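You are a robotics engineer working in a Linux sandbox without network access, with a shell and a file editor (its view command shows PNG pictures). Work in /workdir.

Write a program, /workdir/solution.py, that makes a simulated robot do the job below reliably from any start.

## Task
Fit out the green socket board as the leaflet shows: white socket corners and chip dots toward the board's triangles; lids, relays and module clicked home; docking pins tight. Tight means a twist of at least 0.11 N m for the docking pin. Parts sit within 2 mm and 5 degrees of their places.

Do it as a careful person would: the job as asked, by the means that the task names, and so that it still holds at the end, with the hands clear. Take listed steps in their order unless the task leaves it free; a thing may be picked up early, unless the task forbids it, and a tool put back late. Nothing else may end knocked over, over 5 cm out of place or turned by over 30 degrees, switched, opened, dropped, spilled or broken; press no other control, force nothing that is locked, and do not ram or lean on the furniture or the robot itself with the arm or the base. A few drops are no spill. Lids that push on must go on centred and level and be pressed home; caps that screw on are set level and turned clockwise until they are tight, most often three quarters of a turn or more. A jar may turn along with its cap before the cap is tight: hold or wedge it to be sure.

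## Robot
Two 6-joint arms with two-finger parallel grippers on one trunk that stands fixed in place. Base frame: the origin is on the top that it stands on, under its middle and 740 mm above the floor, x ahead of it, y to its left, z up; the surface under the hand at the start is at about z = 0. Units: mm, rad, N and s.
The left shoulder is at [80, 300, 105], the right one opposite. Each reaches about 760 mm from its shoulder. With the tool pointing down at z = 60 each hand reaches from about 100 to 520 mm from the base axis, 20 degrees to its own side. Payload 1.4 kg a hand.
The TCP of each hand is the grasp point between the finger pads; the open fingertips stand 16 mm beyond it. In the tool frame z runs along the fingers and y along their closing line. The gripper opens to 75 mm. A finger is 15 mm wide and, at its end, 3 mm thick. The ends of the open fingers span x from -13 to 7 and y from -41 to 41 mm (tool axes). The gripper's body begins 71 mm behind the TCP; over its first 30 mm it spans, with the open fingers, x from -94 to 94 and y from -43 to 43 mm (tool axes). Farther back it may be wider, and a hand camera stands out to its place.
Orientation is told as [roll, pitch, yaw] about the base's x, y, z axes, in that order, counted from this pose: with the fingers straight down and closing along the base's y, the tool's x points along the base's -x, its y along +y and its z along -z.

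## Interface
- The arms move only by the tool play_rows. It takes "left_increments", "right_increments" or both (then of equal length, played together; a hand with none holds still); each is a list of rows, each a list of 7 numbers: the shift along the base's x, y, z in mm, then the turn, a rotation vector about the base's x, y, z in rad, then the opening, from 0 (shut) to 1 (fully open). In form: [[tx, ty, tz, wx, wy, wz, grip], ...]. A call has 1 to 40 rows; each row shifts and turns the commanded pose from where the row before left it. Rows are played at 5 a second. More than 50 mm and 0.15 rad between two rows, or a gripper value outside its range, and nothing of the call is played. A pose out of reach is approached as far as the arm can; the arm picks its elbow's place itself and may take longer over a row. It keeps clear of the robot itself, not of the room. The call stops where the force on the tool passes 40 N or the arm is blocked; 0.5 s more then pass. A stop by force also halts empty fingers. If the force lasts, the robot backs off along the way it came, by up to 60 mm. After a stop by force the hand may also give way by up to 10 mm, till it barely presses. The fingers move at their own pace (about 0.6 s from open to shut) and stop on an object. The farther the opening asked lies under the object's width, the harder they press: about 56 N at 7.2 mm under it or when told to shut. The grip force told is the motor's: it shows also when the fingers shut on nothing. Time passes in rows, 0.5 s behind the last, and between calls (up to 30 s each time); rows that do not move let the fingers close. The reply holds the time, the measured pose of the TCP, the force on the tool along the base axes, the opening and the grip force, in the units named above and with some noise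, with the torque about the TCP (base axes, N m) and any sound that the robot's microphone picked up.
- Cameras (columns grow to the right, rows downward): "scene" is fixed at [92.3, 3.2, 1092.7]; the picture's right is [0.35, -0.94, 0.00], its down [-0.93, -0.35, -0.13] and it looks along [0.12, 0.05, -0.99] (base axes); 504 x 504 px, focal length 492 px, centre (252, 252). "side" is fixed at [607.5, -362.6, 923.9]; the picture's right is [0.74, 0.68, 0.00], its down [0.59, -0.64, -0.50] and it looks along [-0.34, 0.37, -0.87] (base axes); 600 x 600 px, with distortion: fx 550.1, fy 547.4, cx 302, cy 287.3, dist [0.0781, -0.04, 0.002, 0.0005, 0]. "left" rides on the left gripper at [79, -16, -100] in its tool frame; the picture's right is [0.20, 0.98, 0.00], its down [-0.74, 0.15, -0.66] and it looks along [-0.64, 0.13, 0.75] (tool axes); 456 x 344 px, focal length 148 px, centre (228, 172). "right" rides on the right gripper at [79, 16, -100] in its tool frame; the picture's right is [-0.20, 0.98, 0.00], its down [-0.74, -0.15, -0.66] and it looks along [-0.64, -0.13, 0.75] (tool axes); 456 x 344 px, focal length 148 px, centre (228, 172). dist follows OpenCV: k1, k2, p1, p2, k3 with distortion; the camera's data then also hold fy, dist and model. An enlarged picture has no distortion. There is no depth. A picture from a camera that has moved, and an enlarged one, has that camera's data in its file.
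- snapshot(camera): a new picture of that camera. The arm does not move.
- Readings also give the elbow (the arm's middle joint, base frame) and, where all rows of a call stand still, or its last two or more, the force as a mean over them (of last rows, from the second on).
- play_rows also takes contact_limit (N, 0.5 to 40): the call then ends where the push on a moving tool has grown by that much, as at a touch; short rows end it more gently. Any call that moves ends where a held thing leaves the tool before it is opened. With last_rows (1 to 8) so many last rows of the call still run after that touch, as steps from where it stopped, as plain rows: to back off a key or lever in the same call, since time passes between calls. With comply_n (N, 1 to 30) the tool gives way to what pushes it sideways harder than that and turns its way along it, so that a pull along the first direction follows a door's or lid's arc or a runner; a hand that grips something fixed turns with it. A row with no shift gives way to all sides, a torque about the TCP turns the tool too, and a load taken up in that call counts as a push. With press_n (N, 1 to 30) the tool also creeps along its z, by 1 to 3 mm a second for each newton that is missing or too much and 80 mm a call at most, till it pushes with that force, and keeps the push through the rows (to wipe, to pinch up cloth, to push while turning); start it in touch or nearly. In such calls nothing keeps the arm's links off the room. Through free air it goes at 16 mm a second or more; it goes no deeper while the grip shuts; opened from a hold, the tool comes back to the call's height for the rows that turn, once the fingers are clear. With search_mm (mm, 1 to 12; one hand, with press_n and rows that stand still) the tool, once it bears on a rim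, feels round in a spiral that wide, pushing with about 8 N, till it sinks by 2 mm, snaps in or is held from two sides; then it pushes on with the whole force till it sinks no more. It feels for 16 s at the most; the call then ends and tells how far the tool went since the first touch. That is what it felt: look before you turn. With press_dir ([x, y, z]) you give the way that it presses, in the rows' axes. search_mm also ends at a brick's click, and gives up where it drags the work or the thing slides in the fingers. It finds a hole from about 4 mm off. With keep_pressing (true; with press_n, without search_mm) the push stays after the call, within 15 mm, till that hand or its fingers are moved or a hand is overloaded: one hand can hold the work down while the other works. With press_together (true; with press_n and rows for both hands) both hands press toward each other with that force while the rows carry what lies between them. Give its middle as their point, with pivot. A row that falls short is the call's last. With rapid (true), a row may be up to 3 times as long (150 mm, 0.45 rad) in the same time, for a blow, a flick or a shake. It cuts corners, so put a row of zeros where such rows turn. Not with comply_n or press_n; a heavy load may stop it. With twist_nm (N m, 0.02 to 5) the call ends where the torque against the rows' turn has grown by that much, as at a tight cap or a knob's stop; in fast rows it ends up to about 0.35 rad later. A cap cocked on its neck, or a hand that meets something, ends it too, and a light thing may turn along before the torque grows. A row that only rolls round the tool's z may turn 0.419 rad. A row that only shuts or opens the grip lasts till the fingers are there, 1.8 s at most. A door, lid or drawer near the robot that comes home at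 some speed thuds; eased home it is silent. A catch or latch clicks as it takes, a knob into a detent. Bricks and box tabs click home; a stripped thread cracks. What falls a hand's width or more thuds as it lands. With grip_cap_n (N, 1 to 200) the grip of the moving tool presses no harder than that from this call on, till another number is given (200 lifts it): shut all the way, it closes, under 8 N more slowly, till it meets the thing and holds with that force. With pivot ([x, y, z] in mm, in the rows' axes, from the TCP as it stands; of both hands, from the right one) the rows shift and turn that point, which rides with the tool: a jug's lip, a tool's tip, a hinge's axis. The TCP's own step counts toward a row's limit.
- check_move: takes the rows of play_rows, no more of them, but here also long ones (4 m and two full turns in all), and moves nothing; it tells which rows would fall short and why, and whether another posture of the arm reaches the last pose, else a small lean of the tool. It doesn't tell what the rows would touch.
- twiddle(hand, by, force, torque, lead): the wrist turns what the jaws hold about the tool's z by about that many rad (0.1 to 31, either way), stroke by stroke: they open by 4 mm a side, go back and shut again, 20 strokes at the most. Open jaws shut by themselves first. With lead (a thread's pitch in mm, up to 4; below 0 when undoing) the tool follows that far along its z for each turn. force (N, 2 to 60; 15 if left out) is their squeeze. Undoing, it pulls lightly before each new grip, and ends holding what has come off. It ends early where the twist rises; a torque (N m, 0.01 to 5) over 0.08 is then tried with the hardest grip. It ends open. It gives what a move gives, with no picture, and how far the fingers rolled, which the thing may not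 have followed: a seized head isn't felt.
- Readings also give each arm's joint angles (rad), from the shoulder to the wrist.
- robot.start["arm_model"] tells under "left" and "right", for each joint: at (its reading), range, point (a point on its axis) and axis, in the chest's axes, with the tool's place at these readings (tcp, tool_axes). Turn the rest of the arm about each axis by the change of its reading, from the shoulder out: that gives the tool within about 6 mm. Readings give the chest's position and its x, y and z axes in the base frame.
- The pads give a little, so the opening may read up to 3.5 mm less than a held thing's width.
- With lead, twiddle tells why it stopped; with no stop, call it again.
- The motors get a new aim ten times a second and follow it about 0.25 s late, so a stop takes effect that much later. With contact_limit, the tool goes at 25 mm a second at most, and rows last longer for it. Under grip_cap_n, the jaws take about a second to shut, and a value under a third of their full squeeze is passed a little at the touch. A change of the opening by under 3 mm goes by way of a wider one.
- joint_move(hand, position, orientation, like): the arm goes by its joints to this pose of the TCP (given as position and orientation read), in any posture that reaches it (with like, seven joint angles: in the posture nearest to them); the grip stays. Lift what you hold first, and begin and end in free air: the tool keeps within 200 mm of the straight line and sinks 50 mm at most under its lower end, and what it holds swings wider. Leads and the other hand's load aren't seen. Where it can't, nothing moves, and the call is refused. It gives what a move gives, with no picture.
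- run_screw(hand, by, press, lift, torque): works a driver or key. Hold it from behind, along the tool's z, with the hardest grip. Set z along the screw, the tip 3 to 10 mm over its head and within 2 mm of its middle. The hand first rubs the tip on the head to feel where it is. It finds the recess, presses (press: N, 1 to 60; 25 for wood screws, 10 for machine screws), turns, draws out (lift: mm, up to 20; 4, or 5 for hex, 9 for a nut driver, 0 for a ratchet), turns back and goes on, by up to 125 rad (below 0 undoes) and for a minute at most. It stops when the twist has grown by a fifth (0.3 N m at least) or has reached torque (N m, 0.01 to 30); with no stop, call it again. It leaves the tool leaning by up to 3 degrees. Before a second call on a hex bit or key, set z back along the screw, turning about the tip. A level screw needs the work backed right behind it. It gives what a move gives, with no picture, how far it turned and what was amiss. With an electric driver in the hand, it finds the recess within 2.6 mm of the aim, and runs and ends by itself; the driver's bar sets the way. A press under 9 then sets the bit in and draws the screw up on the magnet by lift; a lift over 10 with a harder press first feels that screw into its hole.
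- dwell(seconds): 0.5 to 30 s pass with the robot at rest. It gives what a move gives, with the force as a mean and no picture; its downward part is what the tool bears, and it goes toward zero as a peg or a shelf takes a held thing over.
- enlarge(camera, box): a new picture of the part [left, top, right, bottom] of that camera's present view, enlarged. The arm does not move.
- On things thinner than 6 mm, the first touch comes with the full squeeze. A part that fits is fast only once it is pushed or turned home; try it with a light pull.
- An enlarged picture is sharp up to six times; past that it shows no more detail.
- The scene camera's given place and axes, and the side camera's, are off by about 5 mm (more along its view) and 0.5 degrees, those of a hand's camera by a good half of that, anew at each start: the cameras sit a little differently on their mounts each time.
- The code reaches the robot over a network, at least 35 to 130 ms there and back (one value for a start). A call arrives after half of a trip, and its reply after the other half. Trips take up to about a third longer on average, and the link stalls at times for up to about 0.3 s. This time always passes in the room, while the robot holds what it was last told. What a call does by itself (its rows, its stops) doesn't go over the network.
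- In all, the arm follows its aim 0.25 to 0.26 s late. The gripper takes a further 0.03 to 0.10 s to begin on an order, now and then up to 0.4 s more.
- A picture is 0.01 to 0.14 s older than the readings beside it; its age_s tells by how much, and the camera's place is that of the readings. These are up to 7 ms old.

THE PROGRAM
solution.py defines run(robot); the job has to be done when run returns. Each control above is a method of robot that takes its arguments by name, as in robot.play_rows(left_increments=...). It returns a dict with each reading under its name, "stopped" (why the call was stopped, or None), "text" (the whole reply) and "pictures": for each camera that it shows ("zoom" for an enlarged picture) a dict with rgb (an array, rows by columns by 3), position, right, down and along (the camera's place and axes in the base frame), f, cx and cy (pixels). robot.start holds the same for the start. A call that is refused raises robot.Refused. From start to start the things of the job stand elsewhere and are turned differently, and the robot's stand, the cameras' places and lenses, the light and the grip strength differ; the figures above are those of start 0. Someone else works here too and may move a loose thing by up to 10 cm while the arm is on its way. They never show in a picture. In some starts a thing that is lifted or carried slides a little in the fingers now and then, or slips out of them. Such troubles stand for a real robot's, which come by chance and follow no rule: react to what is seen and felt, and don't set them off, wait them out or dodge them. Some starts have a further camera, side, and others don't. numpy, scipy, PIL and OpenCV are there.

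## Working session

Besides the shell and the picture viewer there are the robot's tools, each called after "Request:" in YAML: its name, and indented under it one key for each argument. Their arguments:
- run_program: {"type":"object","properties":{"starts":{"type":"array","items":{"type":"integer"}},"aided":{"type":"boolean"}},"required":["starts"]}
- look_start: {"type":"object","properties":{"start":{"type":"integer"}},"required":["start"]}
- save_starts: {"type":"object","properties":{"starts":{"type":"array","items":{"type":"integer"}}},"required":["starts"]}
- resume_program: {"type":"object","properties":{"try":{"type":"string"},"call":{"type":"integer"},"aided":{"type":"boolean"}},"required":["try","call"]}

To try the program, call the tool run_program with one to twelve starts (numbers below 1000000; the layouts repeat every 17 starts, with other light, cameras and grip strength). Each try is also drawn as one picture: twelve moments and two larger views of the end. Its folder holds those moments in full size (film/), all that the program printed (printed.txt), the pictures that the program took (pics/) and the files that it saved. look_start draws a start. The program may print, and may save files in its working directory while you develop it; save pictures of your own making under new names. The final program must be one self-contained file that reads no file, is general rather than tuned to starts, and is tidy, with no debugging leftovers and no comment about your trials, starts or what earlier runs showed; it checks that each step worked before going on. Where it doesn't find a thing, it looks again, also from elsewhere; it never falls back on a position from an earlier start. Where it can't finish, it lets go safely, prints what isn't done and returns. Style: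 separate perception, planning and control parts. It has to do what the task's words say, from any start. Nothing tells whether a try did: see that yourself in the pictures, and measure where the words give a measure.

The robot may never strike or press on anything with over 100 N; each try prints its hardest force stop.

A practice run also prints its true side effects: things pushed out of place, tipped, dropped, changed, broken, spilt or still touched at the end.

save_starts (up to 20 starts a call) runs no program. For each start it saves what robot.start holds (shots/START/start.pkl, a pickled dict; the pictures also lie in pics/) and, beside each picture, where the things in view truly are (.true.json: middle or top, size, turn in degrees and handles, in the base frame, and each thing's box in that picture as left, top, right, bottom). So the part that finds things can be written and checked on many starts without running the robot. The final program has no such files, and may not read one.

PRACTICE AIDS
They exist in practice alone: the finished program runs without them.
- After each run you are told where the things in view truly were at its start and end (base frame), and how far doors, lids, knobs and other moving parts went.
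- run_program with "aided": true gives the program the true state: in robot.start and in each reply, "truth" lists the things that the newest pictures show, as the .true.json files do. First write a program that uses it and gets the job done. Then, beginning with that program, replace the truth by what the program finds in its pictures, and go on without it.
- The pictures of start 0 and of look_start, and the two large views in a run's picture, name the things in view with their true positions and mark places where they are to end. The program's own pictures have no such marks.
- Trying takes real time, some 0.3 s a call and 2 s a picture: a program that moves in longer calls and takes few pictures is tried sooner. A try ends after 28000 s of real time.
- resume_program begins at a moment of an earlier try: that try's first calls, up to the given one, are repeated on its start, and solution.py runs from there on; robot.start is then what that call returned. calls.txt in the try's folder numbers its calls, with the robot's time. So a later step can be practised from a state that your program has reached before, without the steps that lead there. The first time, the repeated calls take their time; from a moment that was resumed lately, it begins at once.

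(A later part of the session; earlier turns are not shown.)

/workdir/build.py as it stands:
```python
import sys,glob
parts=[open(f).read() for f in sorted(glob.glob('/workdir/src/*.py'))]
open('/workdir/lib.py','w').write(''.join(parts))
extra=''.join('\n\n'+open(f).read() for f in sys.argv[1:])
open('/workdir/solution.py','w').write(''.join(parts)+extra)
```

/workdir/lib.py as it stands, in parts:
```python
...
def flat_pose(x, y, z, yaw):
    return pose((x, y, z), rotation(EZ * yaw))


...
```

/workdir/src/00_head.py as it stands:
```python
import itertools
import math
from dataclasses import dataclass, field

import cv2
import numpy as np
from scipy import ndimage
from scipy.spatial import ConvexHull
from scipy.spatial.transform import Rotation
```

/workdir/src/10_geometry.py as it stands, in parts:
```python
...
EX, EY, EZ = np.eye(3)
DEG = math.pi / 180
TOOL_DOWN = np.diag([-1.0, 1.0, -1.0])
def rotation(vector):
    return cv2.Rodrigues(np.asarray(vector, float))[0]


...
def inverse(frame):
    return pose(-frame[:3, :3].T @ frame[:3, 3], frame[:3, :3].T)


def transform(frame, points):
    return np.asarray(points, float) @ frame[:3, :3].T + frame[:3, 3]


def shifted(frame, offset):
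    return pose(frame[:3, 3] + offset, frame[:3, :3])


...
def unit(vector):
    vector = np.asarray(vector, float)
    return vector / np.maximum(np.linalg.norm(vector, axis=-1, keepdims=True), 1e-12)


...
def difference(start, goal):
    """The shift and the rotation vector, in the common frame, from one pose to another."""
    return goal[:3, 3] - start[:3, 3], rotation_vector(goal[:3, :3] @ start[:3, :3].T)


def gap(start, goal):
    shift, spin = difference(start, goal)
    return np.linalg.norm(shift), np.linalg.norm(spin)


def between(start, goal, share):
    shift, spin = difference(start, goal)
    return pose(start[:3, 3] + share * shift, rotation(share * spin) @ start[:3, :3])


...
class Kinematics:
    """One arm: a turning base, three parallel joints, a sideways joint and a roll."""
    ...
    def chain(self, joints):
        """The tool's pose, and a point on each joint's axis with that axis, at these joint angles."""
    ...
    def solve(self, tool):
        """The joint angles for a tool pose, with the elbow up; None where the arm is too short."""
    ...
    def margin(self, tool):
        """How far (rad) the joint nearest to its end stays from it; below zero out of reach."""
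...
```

```bash
cd /workdir; cat > src/20_camera.py <<'EOF'


# ======================================================================
# Perception: pictures
# ======================================================================

class View:
    """A picture with the camera's model. `frame` is the camera's pose as the robot reads it."""

    def __init__(self, picture):
        self.rgb = np.ascontiguousarray(picture["rgb"], np.uint8)
        self.height, self.width = self.rgb.shape[:2]
        axes = np.column_stack([picture["right"], picture["down"], picture["along"]])
        self.frame = pose(picture["position"], Rotation.from_matrix(axes).as_matrix())
        self.focal = np.array([picture["f"], picture.get("fy", picture["f"])], float)
        self.centre = np.array([picture["cx"], picture["cy"]], float) - 0.5
        self.distortion = np.array(picture["dist"], float) if picture.get("dist") is not None else None

    def project(self, points):
        """Pixels of points that are given in the camera's frame."""
        points = np.asarray(points, float)
        flat = points[..., :2] / np.maximum(points[..., 2:], 1e-3)
        if self.distortion is not None:
            k1, k2, p1, p2, k3 = self.distortion
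            x, y = flat[..., 0], flat[..., 1]
            r2 = np.minimum(x * x + y * y, 1.5)
            gain = 1 + r2 * (k1 + r2 * (k2 + r2 * k3))
            flat = np.stack([x * gain + 2 * p1 * x * y + p2 * (r2 + 2 * x * x),
                             y * gain + 2 * p2 * x * y + p1 * (r2 + 2 * y * y)], -1)
        return flat * self.focal + self.centre

    def rays(self, pixels):
        """Directions, in the camera's frame, of the pixels of an undistorted picture."""
        flat = (np.asarray(pixels, float) - self.centre) / self.focal
        return np.concatenate([flat, np.ones_like(flat[..., :1])], -1)

    def contains(self, pixels, border=0):
        return ((pixels[..., 0] >= border) & (pixels[..., 0] <= self.width - 1 - border)
                & (pixels[..., 1] >= border) & (pixels[..., 1] <= self.height - 1 - border))
EOF
cat > exp/base0.py <<'EOF'
import pickle
class Arm0:
    def __init__(s,robot,side):
        s.r=robot; s.side=side; s.reply=robot.start
        s.k=Kinematics(robot.start['arm_model'][side],pose((0,0,105)))
        s.wide=View(robot.start['pictures'][side]); s.mount=inverse(s.pose)@s.wide.frame; s.grip=1.0
    @property
    def pose(s):
        return pose(s.reply[s.side+'_position'],Rotation.from_euler('xyz',s.reply[s.side+'_orientation']).as_matrix()@TOOL_DOWN)
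    @property
    def q(s): return np.array(s.reply[s.side+'_joint angles'])[Kinematics.MOVING]
    def play(s,rows,**k):
        for i in range(0,len(rows),40):
            s.reply=s.r.play_rows(**{s.side+'_increments':[[float(x) for x in r] for r in rows[i:i+40]]},**k)
            if s.reply['stopped']: print('STOP',s.reply['stopped']); break
        return s.reply
    def rows(s,poses):
        out=[];p=s.pose
        for n in poses:
            out.append([*np.concatenate(difference(p,n)),s.grip]);p=n
        return out
    def line(s,goal,step=25,**k):
        d,a=gap(s.pose,goal); n=max(1,math.ceil(d/step),math.ceil(a/0.12))
        return s.play(s.rows([between(s.pose,goal,(i+1)/n) for i in range(n)]),**k)
    def jpath(s,*goals):
        q=s.k.solve(s.pose);ps=[]
        for g in goals:
            q1=s.k.solve(g)
            n=1
            while True:
                c=[s.k.chain(q+(q1-q)*i/n)[0] for i in range(n+1)]
                if all(gap(a,b)[0]<38 and gap(a,b)[1]<0.135 for a,b in zip(c,c[1:])): break
                n+=1
            ps+=c[1:];q=q1
        return s.play(s.rows(ps))
    def relax(s,T,m=0.06):
        for t in range(0,80,2):
            r=unit(np.append(T[:2,3]-s.k.base,0))
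            for sg in (1,-1):
                P=pose(T[:3,3],rotation(np.cross(r,EZ)*t*sg*DEG)@T[:3,:3])
                if s.k.margin(P)>m: return P
    def up(s,T,z=125):
        return s.relax(shifted(T,EZ*max(0,z-T[2,3])))
    def go(s,T,z=125):
        a,b=s.up(s.pose,z),s.up(T,z)
        s.jpath(a,between(a,b,0) ,b,T) if False else s.jpath(a,b,T)
    def settle(s,T,n=2):
        for i in range(n):
            if gap(s.pose,T)[0]<0.7: break
            s.line(T)
    def setgrip(s,g,**k):
        s.grip=g; return s.play([[0,0,0,0,0,0,g]],**k)
    def view_pose(s,target,yaw,tilt,dist,side=0):
        R=rotation(EZ*yaw*DEG)@rotation(-EY*tilt*DEG)@rotation(EX*side*DEG)@TOOL_DOWN
        C=R@s.mount[:3,:3]
        return pose(np.array(target)-C[:,2]*dist-R@s.mount[:3,3],R)
    def zoom(s,target,radius,tag='',by=None):
        cam=s.pose@s.mount; p=transform(inverse(cam),target); u=s.wide.project(p)+.5
        h=max(28.7,radius*s.wide.focal[0]/p[2]); w=h*456/344
        h=min(h,172);w=min(w,228)
        cx=np.clip(u[0],w,456-w);cy=np.clip(u[1],h,344-h)
        r=s.r.enlarge(camera=s.side,box=[float(cx-w),float(cy-h),float(cx+w),float(cy+h)])
        LOG.append(dict(tag=tag,side=s.side,pic=r['pictures']['zoom'],tool=s.pose,q=s.q,width=s.reply[s.side+'_width'],truth=r.get('truth')))
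    def snap(s,tag=''):
        r=s.r.snapshot(camera=s.side)
        LOG.append(dict(tag=tag,side=s.side,pic=r['pictures'][s.side],tool=s.pose,q=s.q,width=s.reply[s.side+'_width'],truth=r.get('truth')))
LOG=[]
def dump(): pickle.dump(LOG,open('log.pkl','wb'))
EOF
cat > exp/e1.py <<'EOF'
def run(robot):
    rng=np.random.default_rng(1)
    B=np.array([365,70,14.])
    try:
      for side in ('left','right'):
        a=Arm0(robot,side); home=a.pose
        c=[]
        while len(c)<16:
            tgt=B+[rng.uniform(-40,40),rng.uniform(-60,60),0]
            yaw=rng.uniform(-170,170)
            T=a.view_pose(tgt,yaw,rng.uniform(-25,25),rng.uniform(190,260),rng.uniform(-15,15))
            if a.k.margin(T)>0.08 and T[2,3]>75 and T[0,3]<410 and T[0,2]<0.45 and T[0,2]>-0.2: c.append((yaw,T))
        c.sort(key=lambda x:x[0])
        for yaw,T in c:
            a.go(T,100)
            a.zoom(B,115,'board')
            a.zoom(B+[rng.uniform(-50,50),rng.uniform(-80,80),0],45,'detail')
        a.go(a.relax(pose((150,420 if side=='left' else -420,150),rotation(EZ*(1 if side=='left' else -1))@TOOL_DOWN)))
      for box in ([205,140,330,250],[205,140,289,224],[246,166,330,250],[315,175,420,290],[0,0,504,504]):
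        r=robot.enlarge(camera="scene",box=box); LOG.append(dict(tag='scene',pic=r['pictures']['zoom']))
    finally: dump()
EOF
python3 build.py exp/base0.py exp/e1.py
```

```text
(no output)
```

Request:
run_program:
  starts: [0]
  aided: true

```text
start 0: the program ran to its end; ended at 74 s after 103 calls; force stops 0; side effects: none; picture: runs/004_start0/film.png
truly, at the start (base frame, mm): test socket middle [490.0, 48.0, 8.0], turned 68.0 degrees; set-up chip middle [305.0, -132.0, 23.0], turned -180.0 degrees; heat sink middle [498.0, 192.0, 14.0], turned -33.0 degrees; test socket middle [321.0, 342.0, 8.0], turned -106.0 degrees; set-up chip middle [305.0, -204.0, 23.0], turned -90.0 degrees; heat sink middle [534.0, 399.0, 14.0], turned -66.0 degrees; socket lid middle [200.0, 9.0, 9.0], turned 153.0 degrees; docking pin middle [141.0, 128.0, 26.0], turned -175.0 degrees; socket lid middle [457.0, 368.0, 9.0], turned -122.0 degrees; docking pin middle [177.0, -191.0, 26.0], turned 22.0 degrees; plug-in relay middle [483.0, -130.0, 16.0], turned 135.0 degrees; plug-in relay middle [562.0, -244.0, 16.0], turned 65.0 degrees; plug-in relay middle [500.0, -44.0, 16.0], turned -81.0 degrees; plug-in relay middle [277.0, -61.0, 11.0], turned 100.0 degrees; memory module middle [498.0, -205.0, 6.0], turned 94.0 degrees; relay and chip board middle [365.0, -168.0, 11.0], turned -90.0 degrees
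truly, at the end (base frame, mm): test socket middle [490.0, 48.0, 8.0], turned 68.0 degrees; set-up chip middle [305.0, -132.0, 23.0], turned -180.0 degrees; heat sink middle [498.0, 192.0, 14.0], turned -33.0 degrees; test socket middle [321.0, 342.0, 8.0], turned -106.0 degrees; set-up chip middle [305.0, -204.0, 23.0], turned -90.0 degrees; heat sink middle [534.0, 399.0, 14.0], turned -66.0 degrees; socket lid middle [200.0, 9.0, 9.0], turned 153.0 degrees; docking pin middle [141.0, 128.0, 26.0], turned -175.0 degrees; socket lid middle [457.0, 368.0, 9.0], turned -122.0 degrees; docking pin middle [177.0, -191.0, 26.0], turned 22.0 degrees; plug-in relay middle [483.0, -130.0, 16.0], turned 135.0 degrees; plug-in relay middle [562.0, -244.0, 16.0], turned 65.0 degrees; plug-in relay middle [500.0, -44.0, 16.0], turned -81.0 degrees; plug-in relay middle [214.0, -57.0, 11.0], turned 148.0 degrees; memory module middle [498.0, -205.0, 6.0], turned 94.0 degrees; suction cup middle [329.0, 495.0, 21.0], turned -90.0 degrees
```

```bash
cd /workdir; cat > tools.py <<'EOF'
import pickle,glob,numpy as np,cv2
from PIL import Image
def sheet(ims,name='/tmp/s.png',n=3,scale=1,labels=None):
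    ims=[np.ascontiguousarray(i) for i in ims]
    if scale!=1: ims=[cv2.resize(i,None,fx=scale,fy=scale,interpolation=cv2.INTER_AREA if scale<1 else cv2.INTER_CUBIC) for i in ims]
    h=max(i.shape[0] for i in ims);w=max(i.shape[1] for i in ims)
    n=min(n,len(ims))
    W=np.zeros((h*((len(ims)+n-1)//n),w*n,3),np.uint8)
    for j,i in enumerate(ims):
        if i.ndim==2:i=np.dstack([i]*3)
        i=i.copy()
        if labels is not None: cv2.putText(i,str(labels[j]),(3,14),0,0.5,(255,255,0),1)
        W[(j//n)*h:(j//n)*h+i.shape[0],(j%n)*w:(j%n)*w+i.shape[1]]=i
    Image.fromarray(W).save(name)
def load(n,k=0): return pickle.load(open(sorted(glob.glob(f'/workdir/runs/{n:03d}_*/log.pkl'))[k],'rb'))
EOF
python3 -c "
from tools import *
L=load(4); ix=[0,1,8,9,20,21,30,31,32,33,50,51]
sheet([L[i]['pic']['rgb'] for i in ix],n=4,labels=ix)
print([t for t in L[0]['truth'] if 'board' in t['name']])
"
```

```text
[{'name': 'relay and chip board', 'centre': [365.0, -168.0, 11.0], 'size': [152.0, 190.0, 21.0], 'yaw': -90.0, 'tilt': 0, 'foot_top_z': [0.0, 21.0]}]
```

View /tmp/s.png

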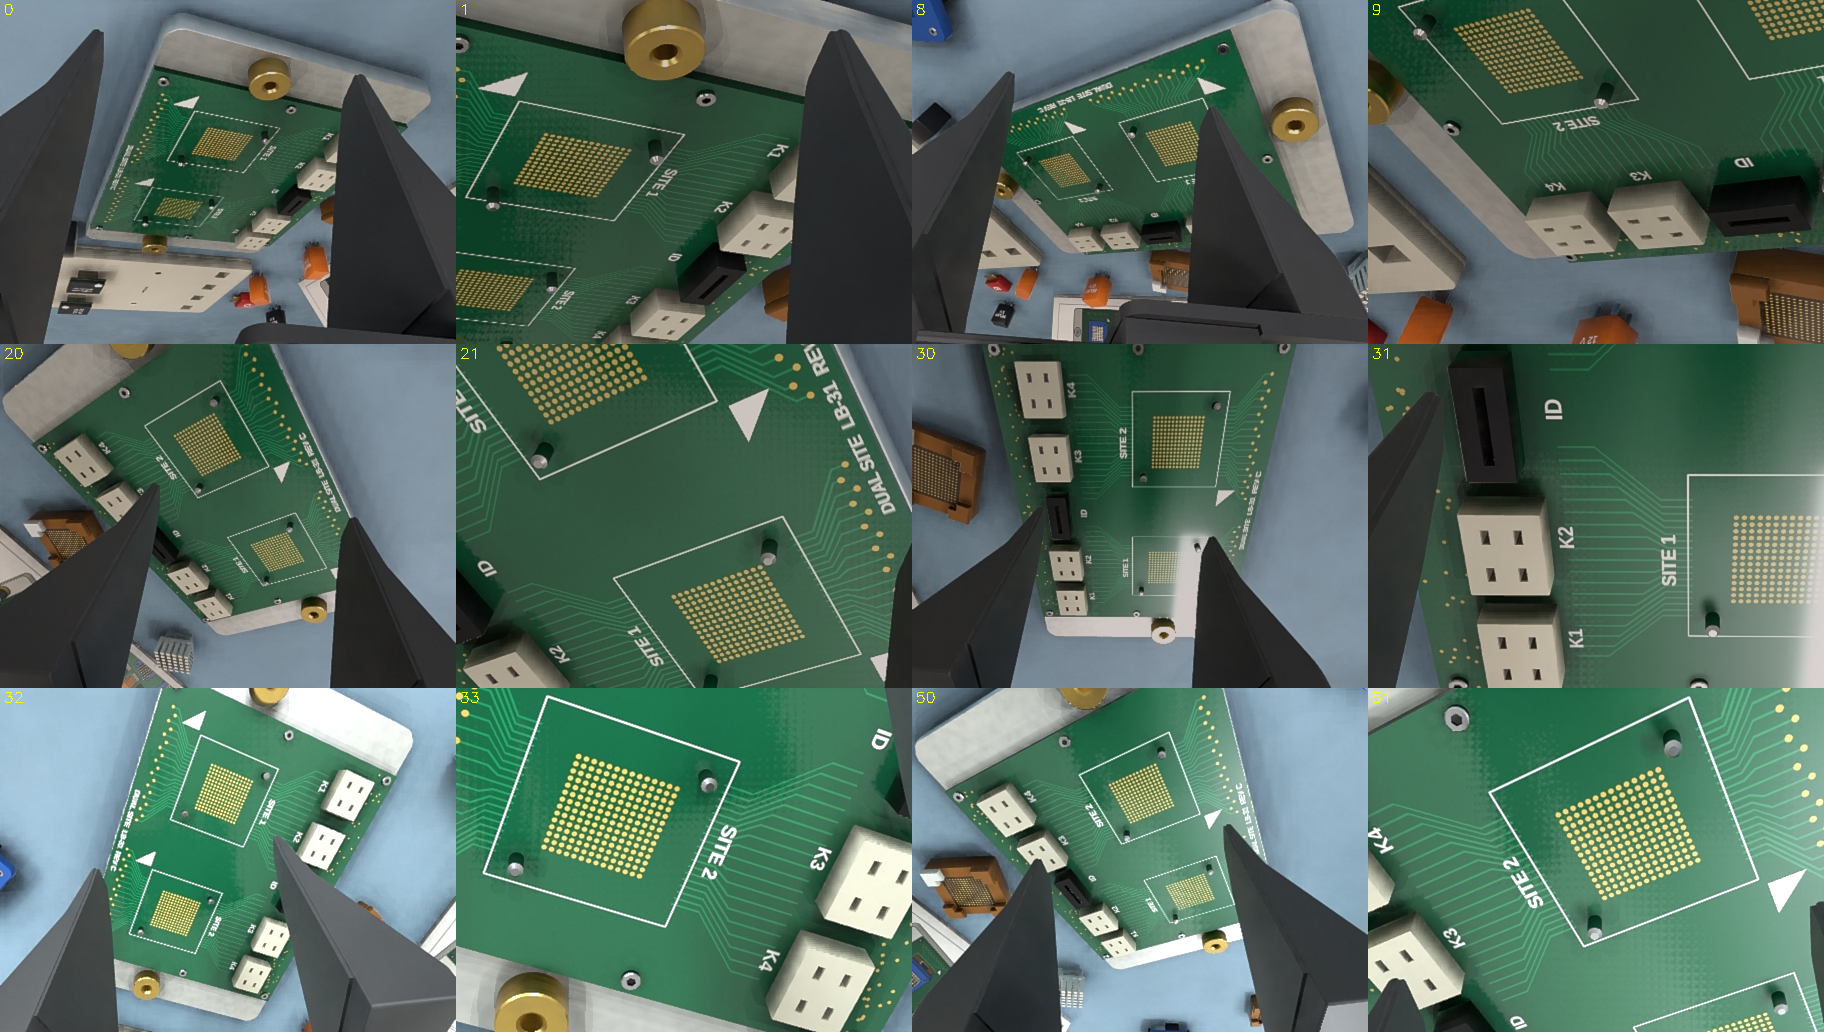

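```bash
cd /workdir; cat >> tools.py <<'EOF'
from lib import *
def rectify(view,T_cam_obj,x0,x1,y0,y1,z,s=5,grid=10):
    xs=np.arange(x0,x1,1/s)+.5/s;ys=np.arange(y1,y0,-1/s)-.5/s
    X,Y=np.meshgrid(xs,ys);P=np.stack([X,Y,np.full_like(X,z)],-1)
    u=view.project(transform(T_cam_obj,P)).astype(np.float32)
    im=cv2.remap(view.rgb,u[...,0],u[...,1],cv2.INTER_CUBIC)
    if grid:
        o=im.copy()
        for x in range(int(np.ceil(x0/grid))*grid,int(x1)+1,grid):
            c=int(round((x-x0)*s));cv2.line(o,(c,0),(c,im.shape[0]),(255,0,255),1)
        for y in range(int(np.ceil(y0/grid))*grid,int(y1)+1,grid):
            c=int(round((y1-y)*s));cv2.line(o,(0,c),(im.shape[1],c),(255,0,255),1)
        im=cv2.addWeighted(im,.7,o,.3,0)
        for x in range(int(np.ceil(x0/grid))*grid,int(x1)+1,grid): cv2.putText(im,str(x),(int((x-x0)*s)+1,10),0,.35,(255,255,0),1)
        for y in range(int(np.ceil(y0/grid))*grid,int(y1)+1,grid): cv2.putText(im,str(y),(0,int((y1-y)*s)-1),0,.35,(255,255,0),1)
    return im
EOF
python3 -c "
from tools import *
L=load(4)
print({str(t) for l in L if l.get('truth') for t in l['truth'] if 'socket board' in t['name']})
v=View(L[64]['pic'])
T=inverse(v.frame)@flat_pose(365,70,0,-90*DEG)
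Image.fromarray(rectify(v,T,-125,125,-90,90,12,6)).save('/tmp/s.png')
"
```

```text
{"{'name': 'socket board', 'centre': [365.0, 70.0, 14.0], 'size': [232.0, 152.0, 27.0], 'yaw': -90.0, 'tilt': 0, 'foot_top_z': [0.0, 27.0]}"}
```

View /tmp/s.png

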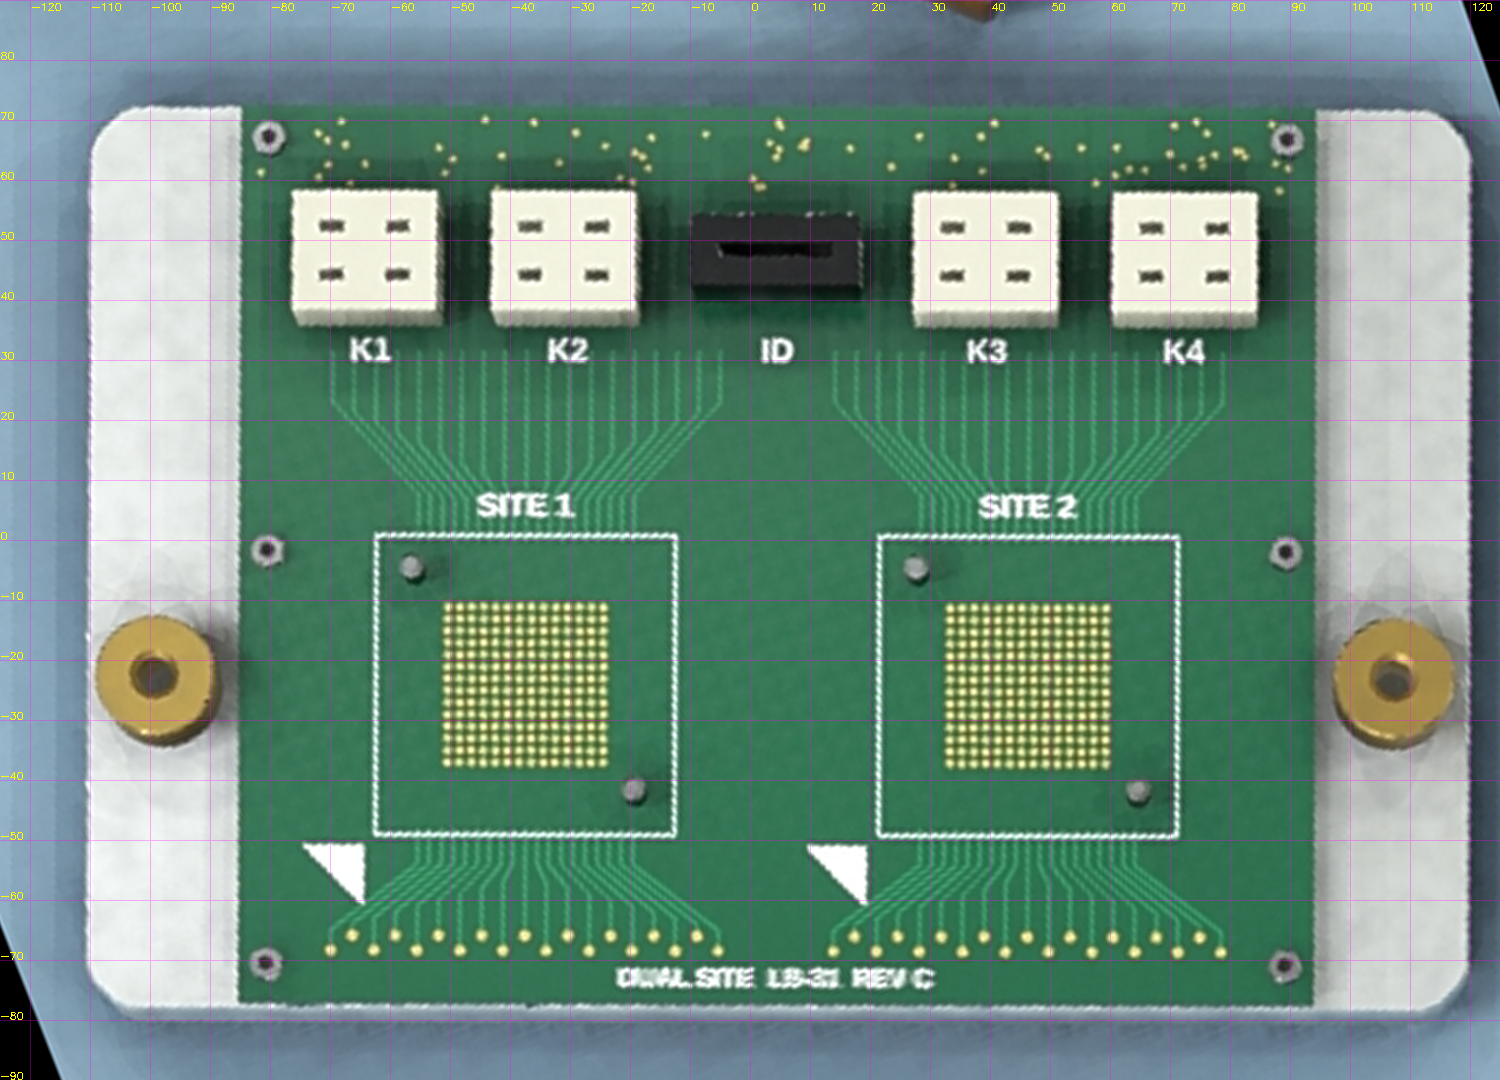

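```bash
cd /workdir; cat > src/25_shapes.py <<'EOF'


# ======================================================================
# Perception: shapes made of convex solids, and the edges that they show
# ======================================================================

def rectangle(width, depth, x=0.0, y=0.0, radius=0.0):
    """Corners of a rectangle, anticlockwise; `radius` rounds them."""
    angles = np.linspace(0, math.pi / 2, 5) if radius else [0]
    return np.array([(x + sx * (width / 2 - radius) + radius * math.cos(a + k * math.pi / 2),
                      y + sy * (depth / 2 - radius) + radius * math.sin(a + k * math.pi / 2))
                     for k, (sx, sy) in enumerate([(1, 1), (-1, 1), (-1, -1), (1, -1)]) for a in angles])


def circle(diameter, x=0.0, y=0.0, count=24):
    angles = np.arange(count) * 2 * math.pi / count
    radius = diameter / (1 + math.cos(math.pi / count))
    return np.column_stack([x + radius * np.cos(angles), y + radius * np.sin(angles)])


def at_height(outline, z):
    return np.column_stack([outline, np.full(len(outline), float(z))])


class Solid:
    """A convex body, skinned over rings of equally many corners."""

    def __init__(self, paint, *rings):
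        self.paint = paint
        rings = np.array(rings, float)
        levels, count = rings.shape[:2]
        self.corners = rings.reshape(-1, 3)
        index = np.arange(levels * count).reshape(levels, count)
        self.faces = [list(index[0]), list(index[-1])] + [
            [index[a, k], index[a, (k + 1) % count], index[a + 1, (k + 1) % count], index[a + 1, k]]
            for a in range(levels - 1) for k in range(count)]
        middle, planes, sides = self.corners.mean(0), [], {}
        for number, face in enumerate(self.faces):
            points = self.corners[face]
            normal = unit(np.cross(points, np.roll(points, -1, 0)).sum(0))
            normal *= np.sign(normal @ (points.mean(0) - middle))
            planes.append(np.append(normal, -(self.corners @ normal).max()))
            for pair in zip(face, face[1:] + face[:1]):
                sides.setdefault(tuple(sorted(pair)), []).append(number)
        self.planes = np.array(planes)
        self.sides = np.array([[*pair, *faces] for pair, faces in sides.items()])

    def depth(self, points):
        """How far the points lie inside; below zero outside."""
        return -(points @ self.planes[:, :3].T + self.planes[:, 3]).max(-1)

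    def blocks(self, eye, points, grow):
        """Which points the solid, grown by `grow`, hides from the eye."""
        start = self.planes[:, :3] @ eye + self.planes[:, 3] - grow
        slope = (points - eye) @ self.planes[:, :3].T
        with np.errstate(divide="ignore", invalid="ignore"):
            crossing = -start / slope
        enter = np.where(slope < 0, crossing, 0).max(1)
        leave = np.where(slope > 0, crossing, 1).min(1)
        return enter < np.minimum(leave, 1)


def prism(paint, outline, bottom, top):
    return Solid(paint, at_height(outline, bottom), at_height(outline, top))


def block(paint, width, depth, bottom, top, x=0.0, y=0.0, radius=0.0):
    return prism(paint, rectangle(width, depth, x, y, radius), bottom, top)


def lathe(paint, profile, x=0.0, y=0.0):
    return Solid(paint, *[at_height(circle(diameter, x, y), z) for diameter, z in profile])


@dataclass
class Mark:
    """An outline printed on or cut into a face; `tone` is 1 where it is lighter inside, -1 where darker."""
    corners: np.ndarray
    tone: int
    normal: tuple = (0, 0, 1)


def mark(outline, z, tone):
    return Mark(at_height(outline, z), tone)


class Shape:
    """Solids and marks, with sample points along all edges that can show in a picture."""

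    def __init__(self, solids, marks=(), spacing=1.0):
        self.solids = list(solids)
        self.corners = np.concatenate([solid.corners for solid in self.solids])
        lines = [(solid.corners[i], solid.corners[j], solid.planes[a, :3], solid.planes[b, :3], np.zeros(3), number)
                 for number, solid in enumerate(self.solids) for i, j, a, b in solid.sides]
        for item in marks:
            normal, middle = np.array(item.normal, float), item.corners.mean(0)
            for start, end in zip(item.corners, np.roll(item.corners, -1, 0)):
                inward = unit(np.cross(normal, end - start))
                lines.append((start, end, normal, normal, inward * np.sign(inward @ (middle - start)) * item.tone, -1))
        self.lines = [np.array(column) for column in zip(*lines)]
        start, end, first, second, light, owner = self.lines
        length = np.linalg.norm(end - start, axis=1)
        count = np.maximum(1, np.round(length / spacing)).astype(int)
        line = np.repeat(np.arange(len(count)), count)
        share = np.concatenate([(np.arange(n) + 0.5) / n for n in count])
        points = start[line] + share[:, None] * (end - start)[line]
        keep = self._exposed(points, first[line], second[line], owner[line]) & (length[line] > 1e-6)
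        self.line, self.share, self.points = line[keep], share[keep], points[keep]
        self.first, self.second, self.light, self.owner = (a[self.line] for a in (first, second, light, owner))
        self.tangents = unit(end - start)[self.line]
        self.lengths = (length / count)[self.line]
        self.sharp = ((self.first * self.second).sum(1) < math.cos(35 * DEG)) | (self.owner < 0)

    def _exposed(self, points, first, second, owner):
        """Leave out edges that are buried, or where two solids of one paint join flush."""
        paints = np.array([solid.paint for solid in self.solids])
        beyond = [points + 0.05 * unit(first - second * (first * second).sum(1, keepdims=True)) - 0.02 * second,
                  points + 0.05 * unit(second - first * (first * second).sum(1, keepdims=True)) - 0.02 * first]
        outside = points + 0.04 * unit(first + second)
        buried, flush = np.zeros(len(points), bool), np.zeros(len(points), bool)
        covered = np.zeros((2, len(points)), bool)
        for number, solid in enumerate(self.solids):
            near = np.flatnonzero((solid.depth(points) > -0.1) & (owner != number) & (owner >= 0))
            inside = np.array([solid.depth(p[near]) > 0 for p in beyond])
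            covered[:, near] |= inside
            buried[near] |= solid.depth(outside[near]) > 0
            flush[near] |= inside.any(0) & (paints[owner[near]] == solid.paint)
        return ~(covered.all(0) | (flush & ~buried))

    def hides(self, eye, points, grow=-0.03):
        hidden = np.zeros(len(points), bool)
        for solid in self.solids:
            hidden |= solid.blocks(eye, points, grow)
        return hidden

    def visible(self, eye):
        """Indices of the edge samples that show from an eye, given in the shape's frame."""
        sight = unit(eye - self.points)
        first, second = (sight * self.first).sum(1), (sight * self.second).sum(1)
        outline = first * second < 0
        index = np.flatnonzero(outline | (self.sharp & (first > 0.05) & (second > 0.05)))
        return index[~self.hides(eye, self.points[index])]
EOF
cat > src/30_fit.py <<'EOF'


# ======================================================================
# Perception: fitting a shape's edges to pictures
# ======================================================================

def spread(shift, spin, axes=np.eye(3)):
    """Covariance of a small motion, from its deviations along and about the given axes."""
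    result = np.zeros((6, 6))
    result[:3, :3] = axes @ np.diag(np.broadcast_to(shift, 3) ** 2.0) @ axes.T
    result[3:, 3:] = axes @ np.diag(np.broadcast_to(spin, 3) ** 2.0) @ axes.T
    return result


def nudged(frame, twist):
    """The pose shifted, and turned about its own origin, along the axes that it is given in."""
    return pose(frame[:3, 3] + twist[:3], rotation(twist[3:]) @ frame[:3, :3])


@dataclass
class Fit:
    pose: np.ndarray
    covariance: np.ndarray
    support: float      # share of the expected edge length that the pictures confirm
    length: float       # expected edge length, in pixels


class Outline:
    """The edges that a shape at some pose should show in one view."""

    def __init__(self, view, camera, shape, place, screens):
        self.view, self.camera = view, camera
        index = shape.visible(transform(inverse(place), camera[:3, 3]))
        points = transform(place, shape.points[index])
        local = transform(inverse(camera), points)
        keep = view.contains(view.project(local), 3) & (local[:, 2] > 10)
        for other, frame, grow in screens:
            back = inverse(frame)
            keep[keep] = ~other.hides(transform(back, camera[:3, 3]), transform(back, points[keep]), grow)
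        self.index = index = index[keep]
        self.points, self.tangents, self.light = shape.points[index], shape.tangents[index], shape.light[index]
        self.lengths = shape.lengths[index]
        self.update(place)

    def update(self, place):
        local = inverse(self.camera) @ place
        points = transform(local, self.points)
        self.pixels = self.view.project(points)
        along = (self.view.project(points + 0.1 * self.tangents @ local[:3, :3].T) - self.pixels) * 10
        self.weights = np.minimum(np.linalg.norm(along, axis=1) * self.lengths, 8.0)
        self.normals = unit(along)[:, ::-1] * [1, -1]
        light = self.view.project(points + 0.1 * self.light @ local[:3, :3].T) - self.pixels
        self.tone = np.sign((light * self.normals).sum(1)) * self.light.any(1)
        scaled = self.normals * self.view.focal / points[:, 2:]
        push = np.column_stack([scaled, -(scaled * points[:, :2]).sum(1) / points[:, 2]]) @ self.camera[:3, :3].T
        self.jacobian = np.column_stack([push, np.cross(self.points @ place[:3, :3].T, push)])

    def profiles(self, reach):
        """Edge strength, from 0 to 1, at whole pixels across each sample; it counts at its peaks alone."""
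        steps = np.arange(-reach - 2, reach + 3)
        line = self.pixels[:, None] + steps[None, :, None] * self.normals[:, None]
        along = self.normals[:, None, ::-1] * [1, -1]
        colour = sum(cv2.remap(self.view.smooth, (line + k * along).astype(np.float32), None, cv2.INTER_LINEAR,
                               borderMode=cv2.BORDER_REPLICATE) for k in (-1.2, 0, 1.2)) / 3
        slope = (colour[:, 2:] - colour[:, :-2]) / 2
        size = np.sqrt((slope * slope).sum(2))
        size = np.where(slope.sum(2) * self.tone[:, None] < 0, 0, size)
        before, here, after = size[:, :-2], size[:, 1:-1], size[:, 2:]
        peak = (here > before) & (here >= after)
        where = steps[2:-2] + np.where(peak, 0.5 * (before - after) / np.minimum(before - 2 * here + after, -1e-6), 0)
        strength = here * here / (here * here + self.view.faint ** 2)
        return np.where(peak, strength * (0.6 + 0.4 * here / (here + 4 * self.view.faint)), 0), where


def fit_shape(shape, guess, covariance, sights, screens=(), start=None, widths=(4, 2.5, 1.5, 1.0)):
    """Refine a pose from edges. `sights` pairs views with their cameras' poses; `screens` may hide edges."""
    place = guess if start is None else start
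    prior = np.linalg.inv(covariance)
    information, support, length = prior, 0.0, 0.0
    for width in widths:
        outlines = [Outline(view, camera, shape, place, screens) for view, camera in sights]
        outlines = [outline for outline in outlines if len(outline.index) > 8]
        if not outlines:
            return Fit(guess, covariance, 0.0, 0.0)
        strength, where = (np.concatenate(a) for a in zip(*[o.profiles(int(3 * width)) for o in outlines]))
        jacobian = np.concatenate([outline.jacobian for outline in outlines])
        weights = np.concatenate([outline.weights for outline in outlines])
        length = weights.sum()
        trust = weights / (0.3 * width * width * max(15.0, math.sqrt(length)))
        offset, step = np.concatenate(difference(guess, place)), np.zeros(6)
        for _ in range(6):
            miss = where - (jacobian @ step)[:, None]
            match = strength * np.exp(-0.5 * (miss / width) ** 2)
            best = match.argmax(1)[:, None]
            match, miss = (np.take_along_axis(a, best, 1)[:, 0] for a in (match, miss))
            weighted = jacobian * (trust * match)[:, None]
            information = prior + weighted.T @ jacobian
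            step += np.linalg.solve(information, weighted.T @ miss - prior @ (offset + step))
        place, support = nudged(place, step), (match @ weights) / length
    return Fit(place, np.linalg.inv(information), support, length)


def slide_shape(shape, place, view, camera, reach, screens=(), count=1):
    """Poses, best first, to which the shape can be slid across the picture by up to `reach` mm to meet edges."""
    outline = Outline(view, camera, shape, place, screens)
    if len(outline.index) < 9:
        return []
    middle = transform(inverse(camera), transform(place, outline.points.mean(0)))
    pixel = middle[2] / view.focal[0]
    radius = int(min(reach / pixel, 160) / 2) + 1
    fields = view.edge_fields(radius)
    angle = np.arctan2(outline.normals[:, 1], outline.normals[:, 0]) + (outline.tone < 0) * math.pi
    sector = np.round(angle / (math.pi / 8)).astype(int)
    layer = np.where(outline.tone == 0, 16 + sector % 8, sector % 16)
    column, row = np.round((outline.pixels - 0.5) / 2).astype(int).T
    total = np.zeros((2 * radius + 1,) * 2, np.float32)
    stride = max(1, len(layer) // 500)
    for k, v, u, weight in zip(layer[::stride], row[::stride], column[::stride], outline.weights[::stride]):
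        total += weight * fields[k, v:v + 2 * radius + 1, u:u + 2 * radius + 1]
    total /= outline.weights[::stride].sum()
    peaks = np.argwhere(total == ndimage.maximum_filter(total, 5))
    peaks = peaks[np.argsort(-total[tuple(peaks.T)])[:count]]
    return [(float(total[v, u]), shifted(place, camera[:3, :2] @ [u - radius, v - radius] * 2 * pixel)) for v, u in peaks]
EOF
python3 - <<'EOF'
s=open('/workdir/src/20_camera.py').read()
s+='''
    @cached_property
    def smooth(self):
        """The colours, lightly blurred, on a scale that gives dark things more contrast."""
        return cv2.GaussianBlur(np.sqrt(self.rgb.astype(np.float32) + 12) * 20, (0, 0), 0.6)

    @cached_property
    def faint(self):
        """The slope at which an edge starts to stand out of the picture's grain."""
        slope = np.linalg.norm(self.smooth[:, 2:] - self.smooth[:, :-2], axis=2) / 2
        return 1.5 + 1.5 * float(np.percentile(slope, 35))

    @cached_property
    def _fields(self):
        small = cv2.resize(self.smooth, None, fx=0.5, fy=0.5, interpolation=cv2.INTER_AREA)
        across, down = (cv2.Sobel(small, cv2.CV_32F, *order) / 8 for order in ((1, 0), (0, 1)))
        whole = (across * across + down * down).sum(2)
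        signed, either = [None] * 16, []
        for sector in range(8):
            slope = across * math.cos(sector * math.pi / 8) + down * math.sin(sector * math.pi / 8)
            power = (slope * slope).sum(2)
            strength = (power / (whole + 1e-3)) ** 4 * power / (power + 4 * self.faint ** 2)
            rising = slope.sum(2) > 0
            signed[sector], signed[sector + 8] = strength * rising, strength * ~rising
            either.append(strength)
        return np.array([cv2.GaussianBlur(layer, (0, 0), 0.8) for layer in signed + either])

    def edge_fields(self, border):
        """Half-size maps of edge strength by direction: 16 that rise in brightness, then 8 of either sign."""
        return np.pad(self._fields, ((0, 0), (border, border + 1), (border, border + 1)), constant_values=0.05)
'''
open('/workdir/src/20_camera.py','w').write(s)
s=open('/workdir/src/00_head.py').read().replace("field\n","field\nfrom functools import cached_property\n")
open('/workdir/src/00_head.py','w').write(s)
EOF
python3 build.py
cat >> tools.py <<'EOF'
def overlay(view,camera,items,screens=(),scale=2,base=None):
    im=cv2.resize(view.rgb,None,fx=scale,fy=scale,interpolation=cv2.INTER_CUBIC) if base is None else base
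    for shape,place in items:
        o=Outline(view,camera,shape,place,screens)
        for u in np.round((o.pixels+.5)*scale-.5).astype(int):
            im[max(0,u[1]):u[1]+1+(scale<0),max(0,u[0]):u[0]+1]=(255,0,255)
            if scale>=2: im[u[1]:u[1]+2,u[0]:u[0]+2]=(255,0,255)
    return im
def fit_params(make,P,free,obs,iters=3,width=1.0,prior=1.0,verbose=True):
    """obs: list of dict(sights,place,cov,guess,screens). Joint fit of the params with the poses."""
    P=dict(P)
    for it in range(iters):
        S=make(P); D=[]
        for k in free:
            Q=dict(P);Q[k]+=1e-2; l=make(Q).lines
            D.append(((l[0][S.line]+S.share[:,None]*(l[1]-l[0])[S.line])-S.points)/1e-2)
        D=np.stack(D,1); n=len(free); H=np.eye(n)/prior**2; g=np.zeros(n); sup=[]
        for o in obs:
            f=fit_shape(S,o.get('guess',o['place']),o['cov'],o['sights'],o.get('screens',()),start=o['place'],widths=(width*1.5,width)); o['place']=f.pose; o['support']=f.support; sup.append(f.support)
            A=np.zeros((6+n,6+n));A[:6,:6]=np.linalg.inv(o['cov']);b=np.zeros(6+n)
            b[:6]=-A[:6,:6]@np.concatenate(difference(o.get('guess',o['place']),o['place']))
            for v,c in o['sights']:
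                ol=Outline(v,c,S,f.pose,o.get('screens',()))
                if len(ol.index)<9: continue
                st,wh=ol.profiles(int(3*width)+1); m=st*np.exp(-.5*(wh/(width*1.5))**2); bi=m.argmax(1); r=np.arange(len(bi)); m=m[r,bi];wh=wh[r,bi]
                J=np.column_stack([ol.jacobian,np.einsum('nkj,nj->nk',D[ol.index]@f.pose[:3,:3].T,ol.jacobian[:,:3])])
                w=m*ol.weights/(0.3*max(15,np.sqrt(ol.weights.sum()))); A+=(J*w[:,None]).T@J; b+=(J*w[:,None]).T@wh
            K=A[6:,:6]@np.linalg.inv(A[:6,:6]); H+=A[6:,6:]-K@A[:6,6:]; g+=b[6:]-K@b[:6]
        d=np.linalg.solve(H,g)
        for k,x in zip(free,d): P[k]+=x
    sd=np.sqrt(np.diag(np.linalg.inv(H)))
    if verbose: print('support %.2f'%np.mean(sup),' '.join(f'{k}={P[k]:.2f}({s:.2f})' for k,s in zip(free,sd)))
    return P
EOF
cat > exp/m_board.py <<'EOF'
from tools import *
PB=dict(W=232,D=152,R=9,zp=10,zt=12,pw=180,pd=150,sx=42,sy=-22,so=50.9,si=49.5,gp=18.5,gd=4,gz=19,k1=35,k2=68.5,ky=48,kw=24,kd=20,kz=22,hx=5.5,hy=4,hw=4,hd=2,iw=28,id=12,iz=20,jw=19,jd=2.6,bx=103,by=-22,bd=20,bz=20,bh=8,scx=85,scy=69.5,scd=5.5,scz=13.5,t0=27,t1=37,dp=3.6,dy=-65,dd=1.25,dr=1.8,pp=2.0,ps=1.2,z0=0)
def board(p):
    g=type('G',(),p)
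    S=[block('metal',g.W,g.D,g.z0,g.zp,radius=g.R),block('green',g.pw,g.pd,g.zp,g.zt),block('black',g.iw,g.id,g.zt,g.iz,0,g.ky)]
    M=[mark(rectangle(g.jw,g.jd,0,g.ky),g.iz,-1)]
    for s in(-1,1):
        x=s*g.sx
        M+=[mark(rectangle(g.so,g.so,x,g.sy),g.zt,1),mark(rectangle(g.si,g.si,x,g.sy),g.zt,-1),mark(np.array([(x-g.t1,g.sy-g.t0),(x-g.t0,g.sy-g.t1),(x-g.t0,g.sy-g.t0)]),g.zt,1)]
        M+=[mark(circle(g.dr,x+(i-9)*g.dp,g.dy+g.dd*(1 if i%2 else -1),8),g.zt,1) for i in range(19)]
        S+=[lathe('metal',[(g.gd,g.zt),(g.gd,g.gz-1),(g.gd-1.5,g.gz)],x+k*g.gp,g.sy-k*g.gp) for k in(-1,1)]
        for kx in (g.k1,g.k2):
            S.append(block('white',g.kw,g.kd,g.zt,g.kz,s*kx,g.ky))
            M+=[mark(rectangle(g.hw,g.hd,s*kx+a*g.hx,g.ky+b*g.hy),g.kz,-1) for a in(-1,1) for b in(-1,1)]
        S.append(lathe('brass',[(g.bd,g.zp),(g.bd,g.bz)],s*g.bx,g.by)); M.append(mark(circle(g.bh,s*g.bx,g.by),g.bz,0))
        S+=[lathe('metal',[(g.scd,g.zt),(g.scd,g.scz)],s*g.scx,k*g.scy) for k in(-1,0,1)]
    return Shape(S,M,1.5)
if __name__=='__main__':
    import time
    L=load(4); t=time.time(); S=board(PB); print(len(S.points),time.time()-t)
    B=flat_pose(365,70,0,-90*DEG); obs=[];ims=[]
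    for i in range(0,64,2):
        v,v2=View(L[i]['pic']),View(L[i+1]['pic']); t=time.time()
        c=[]
        for yaw in (-4,0,4):
          for sc,p in slide_shape(S,nudged(B,np.array([0,0,0,0,0,yaw*DEG])),v,v.frame,30,count=2): c.append((sc,p))
        c.sort(key=lambda x:-x[0])
        fs=[fit_shape(S,p,spread(10,5*DEG),[(v,v.frame)],widths=(6,4,2.5,1.5,1)) for sc,p in c[:3]]
        f=max(fs,key=lambda f:f.support)
        f=fit_shape(S,f.pose,spread(10,5*DEG),[(v,v.frame),(v2,v2.frame)],widths=(2.5,1.5,1))
        print(i,[round(x.support,2) for x in fs],round(f.support,2),round(time.time()-t,1),end=' | ')
        obs.append(dict(sights=[(v,v.frame),(v2,v2.frame)],place=f.pose,cov=spread(10,5*DEG)))
    good=obs
    P=fit_params(board,PB,[k for k in PB if k not in('W','zt','pp','ps')],good,4,2.0)
    P=fit_params(board,P,[k for k in PB if k not in('W','zt','pp','ps')],good,4,1.0)
    pickle.dump((P,[o['place'] for o in obs]),open('/tmp/board.pkl','wb')); S=board(P)
    sheet([overlay(*obs[i]['sights'][j],[(S,obs[i]['place'])]) for i,j in((0,1),(4,1),(10,0),(25,0))],n=2)
EOF
PYTHONPATH=. python3 exp/m_board.py
```

```text
Traceback (most recent call last):
  File "/workdir/exp/m_board.py", line 1, in <module>
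    from tools import *
  File "/workdir/tools.py", line 1, in <module>
    import pickle,glob,numpy as np,cv2
ModuleNotFoundError: No module named 'cv2'
```

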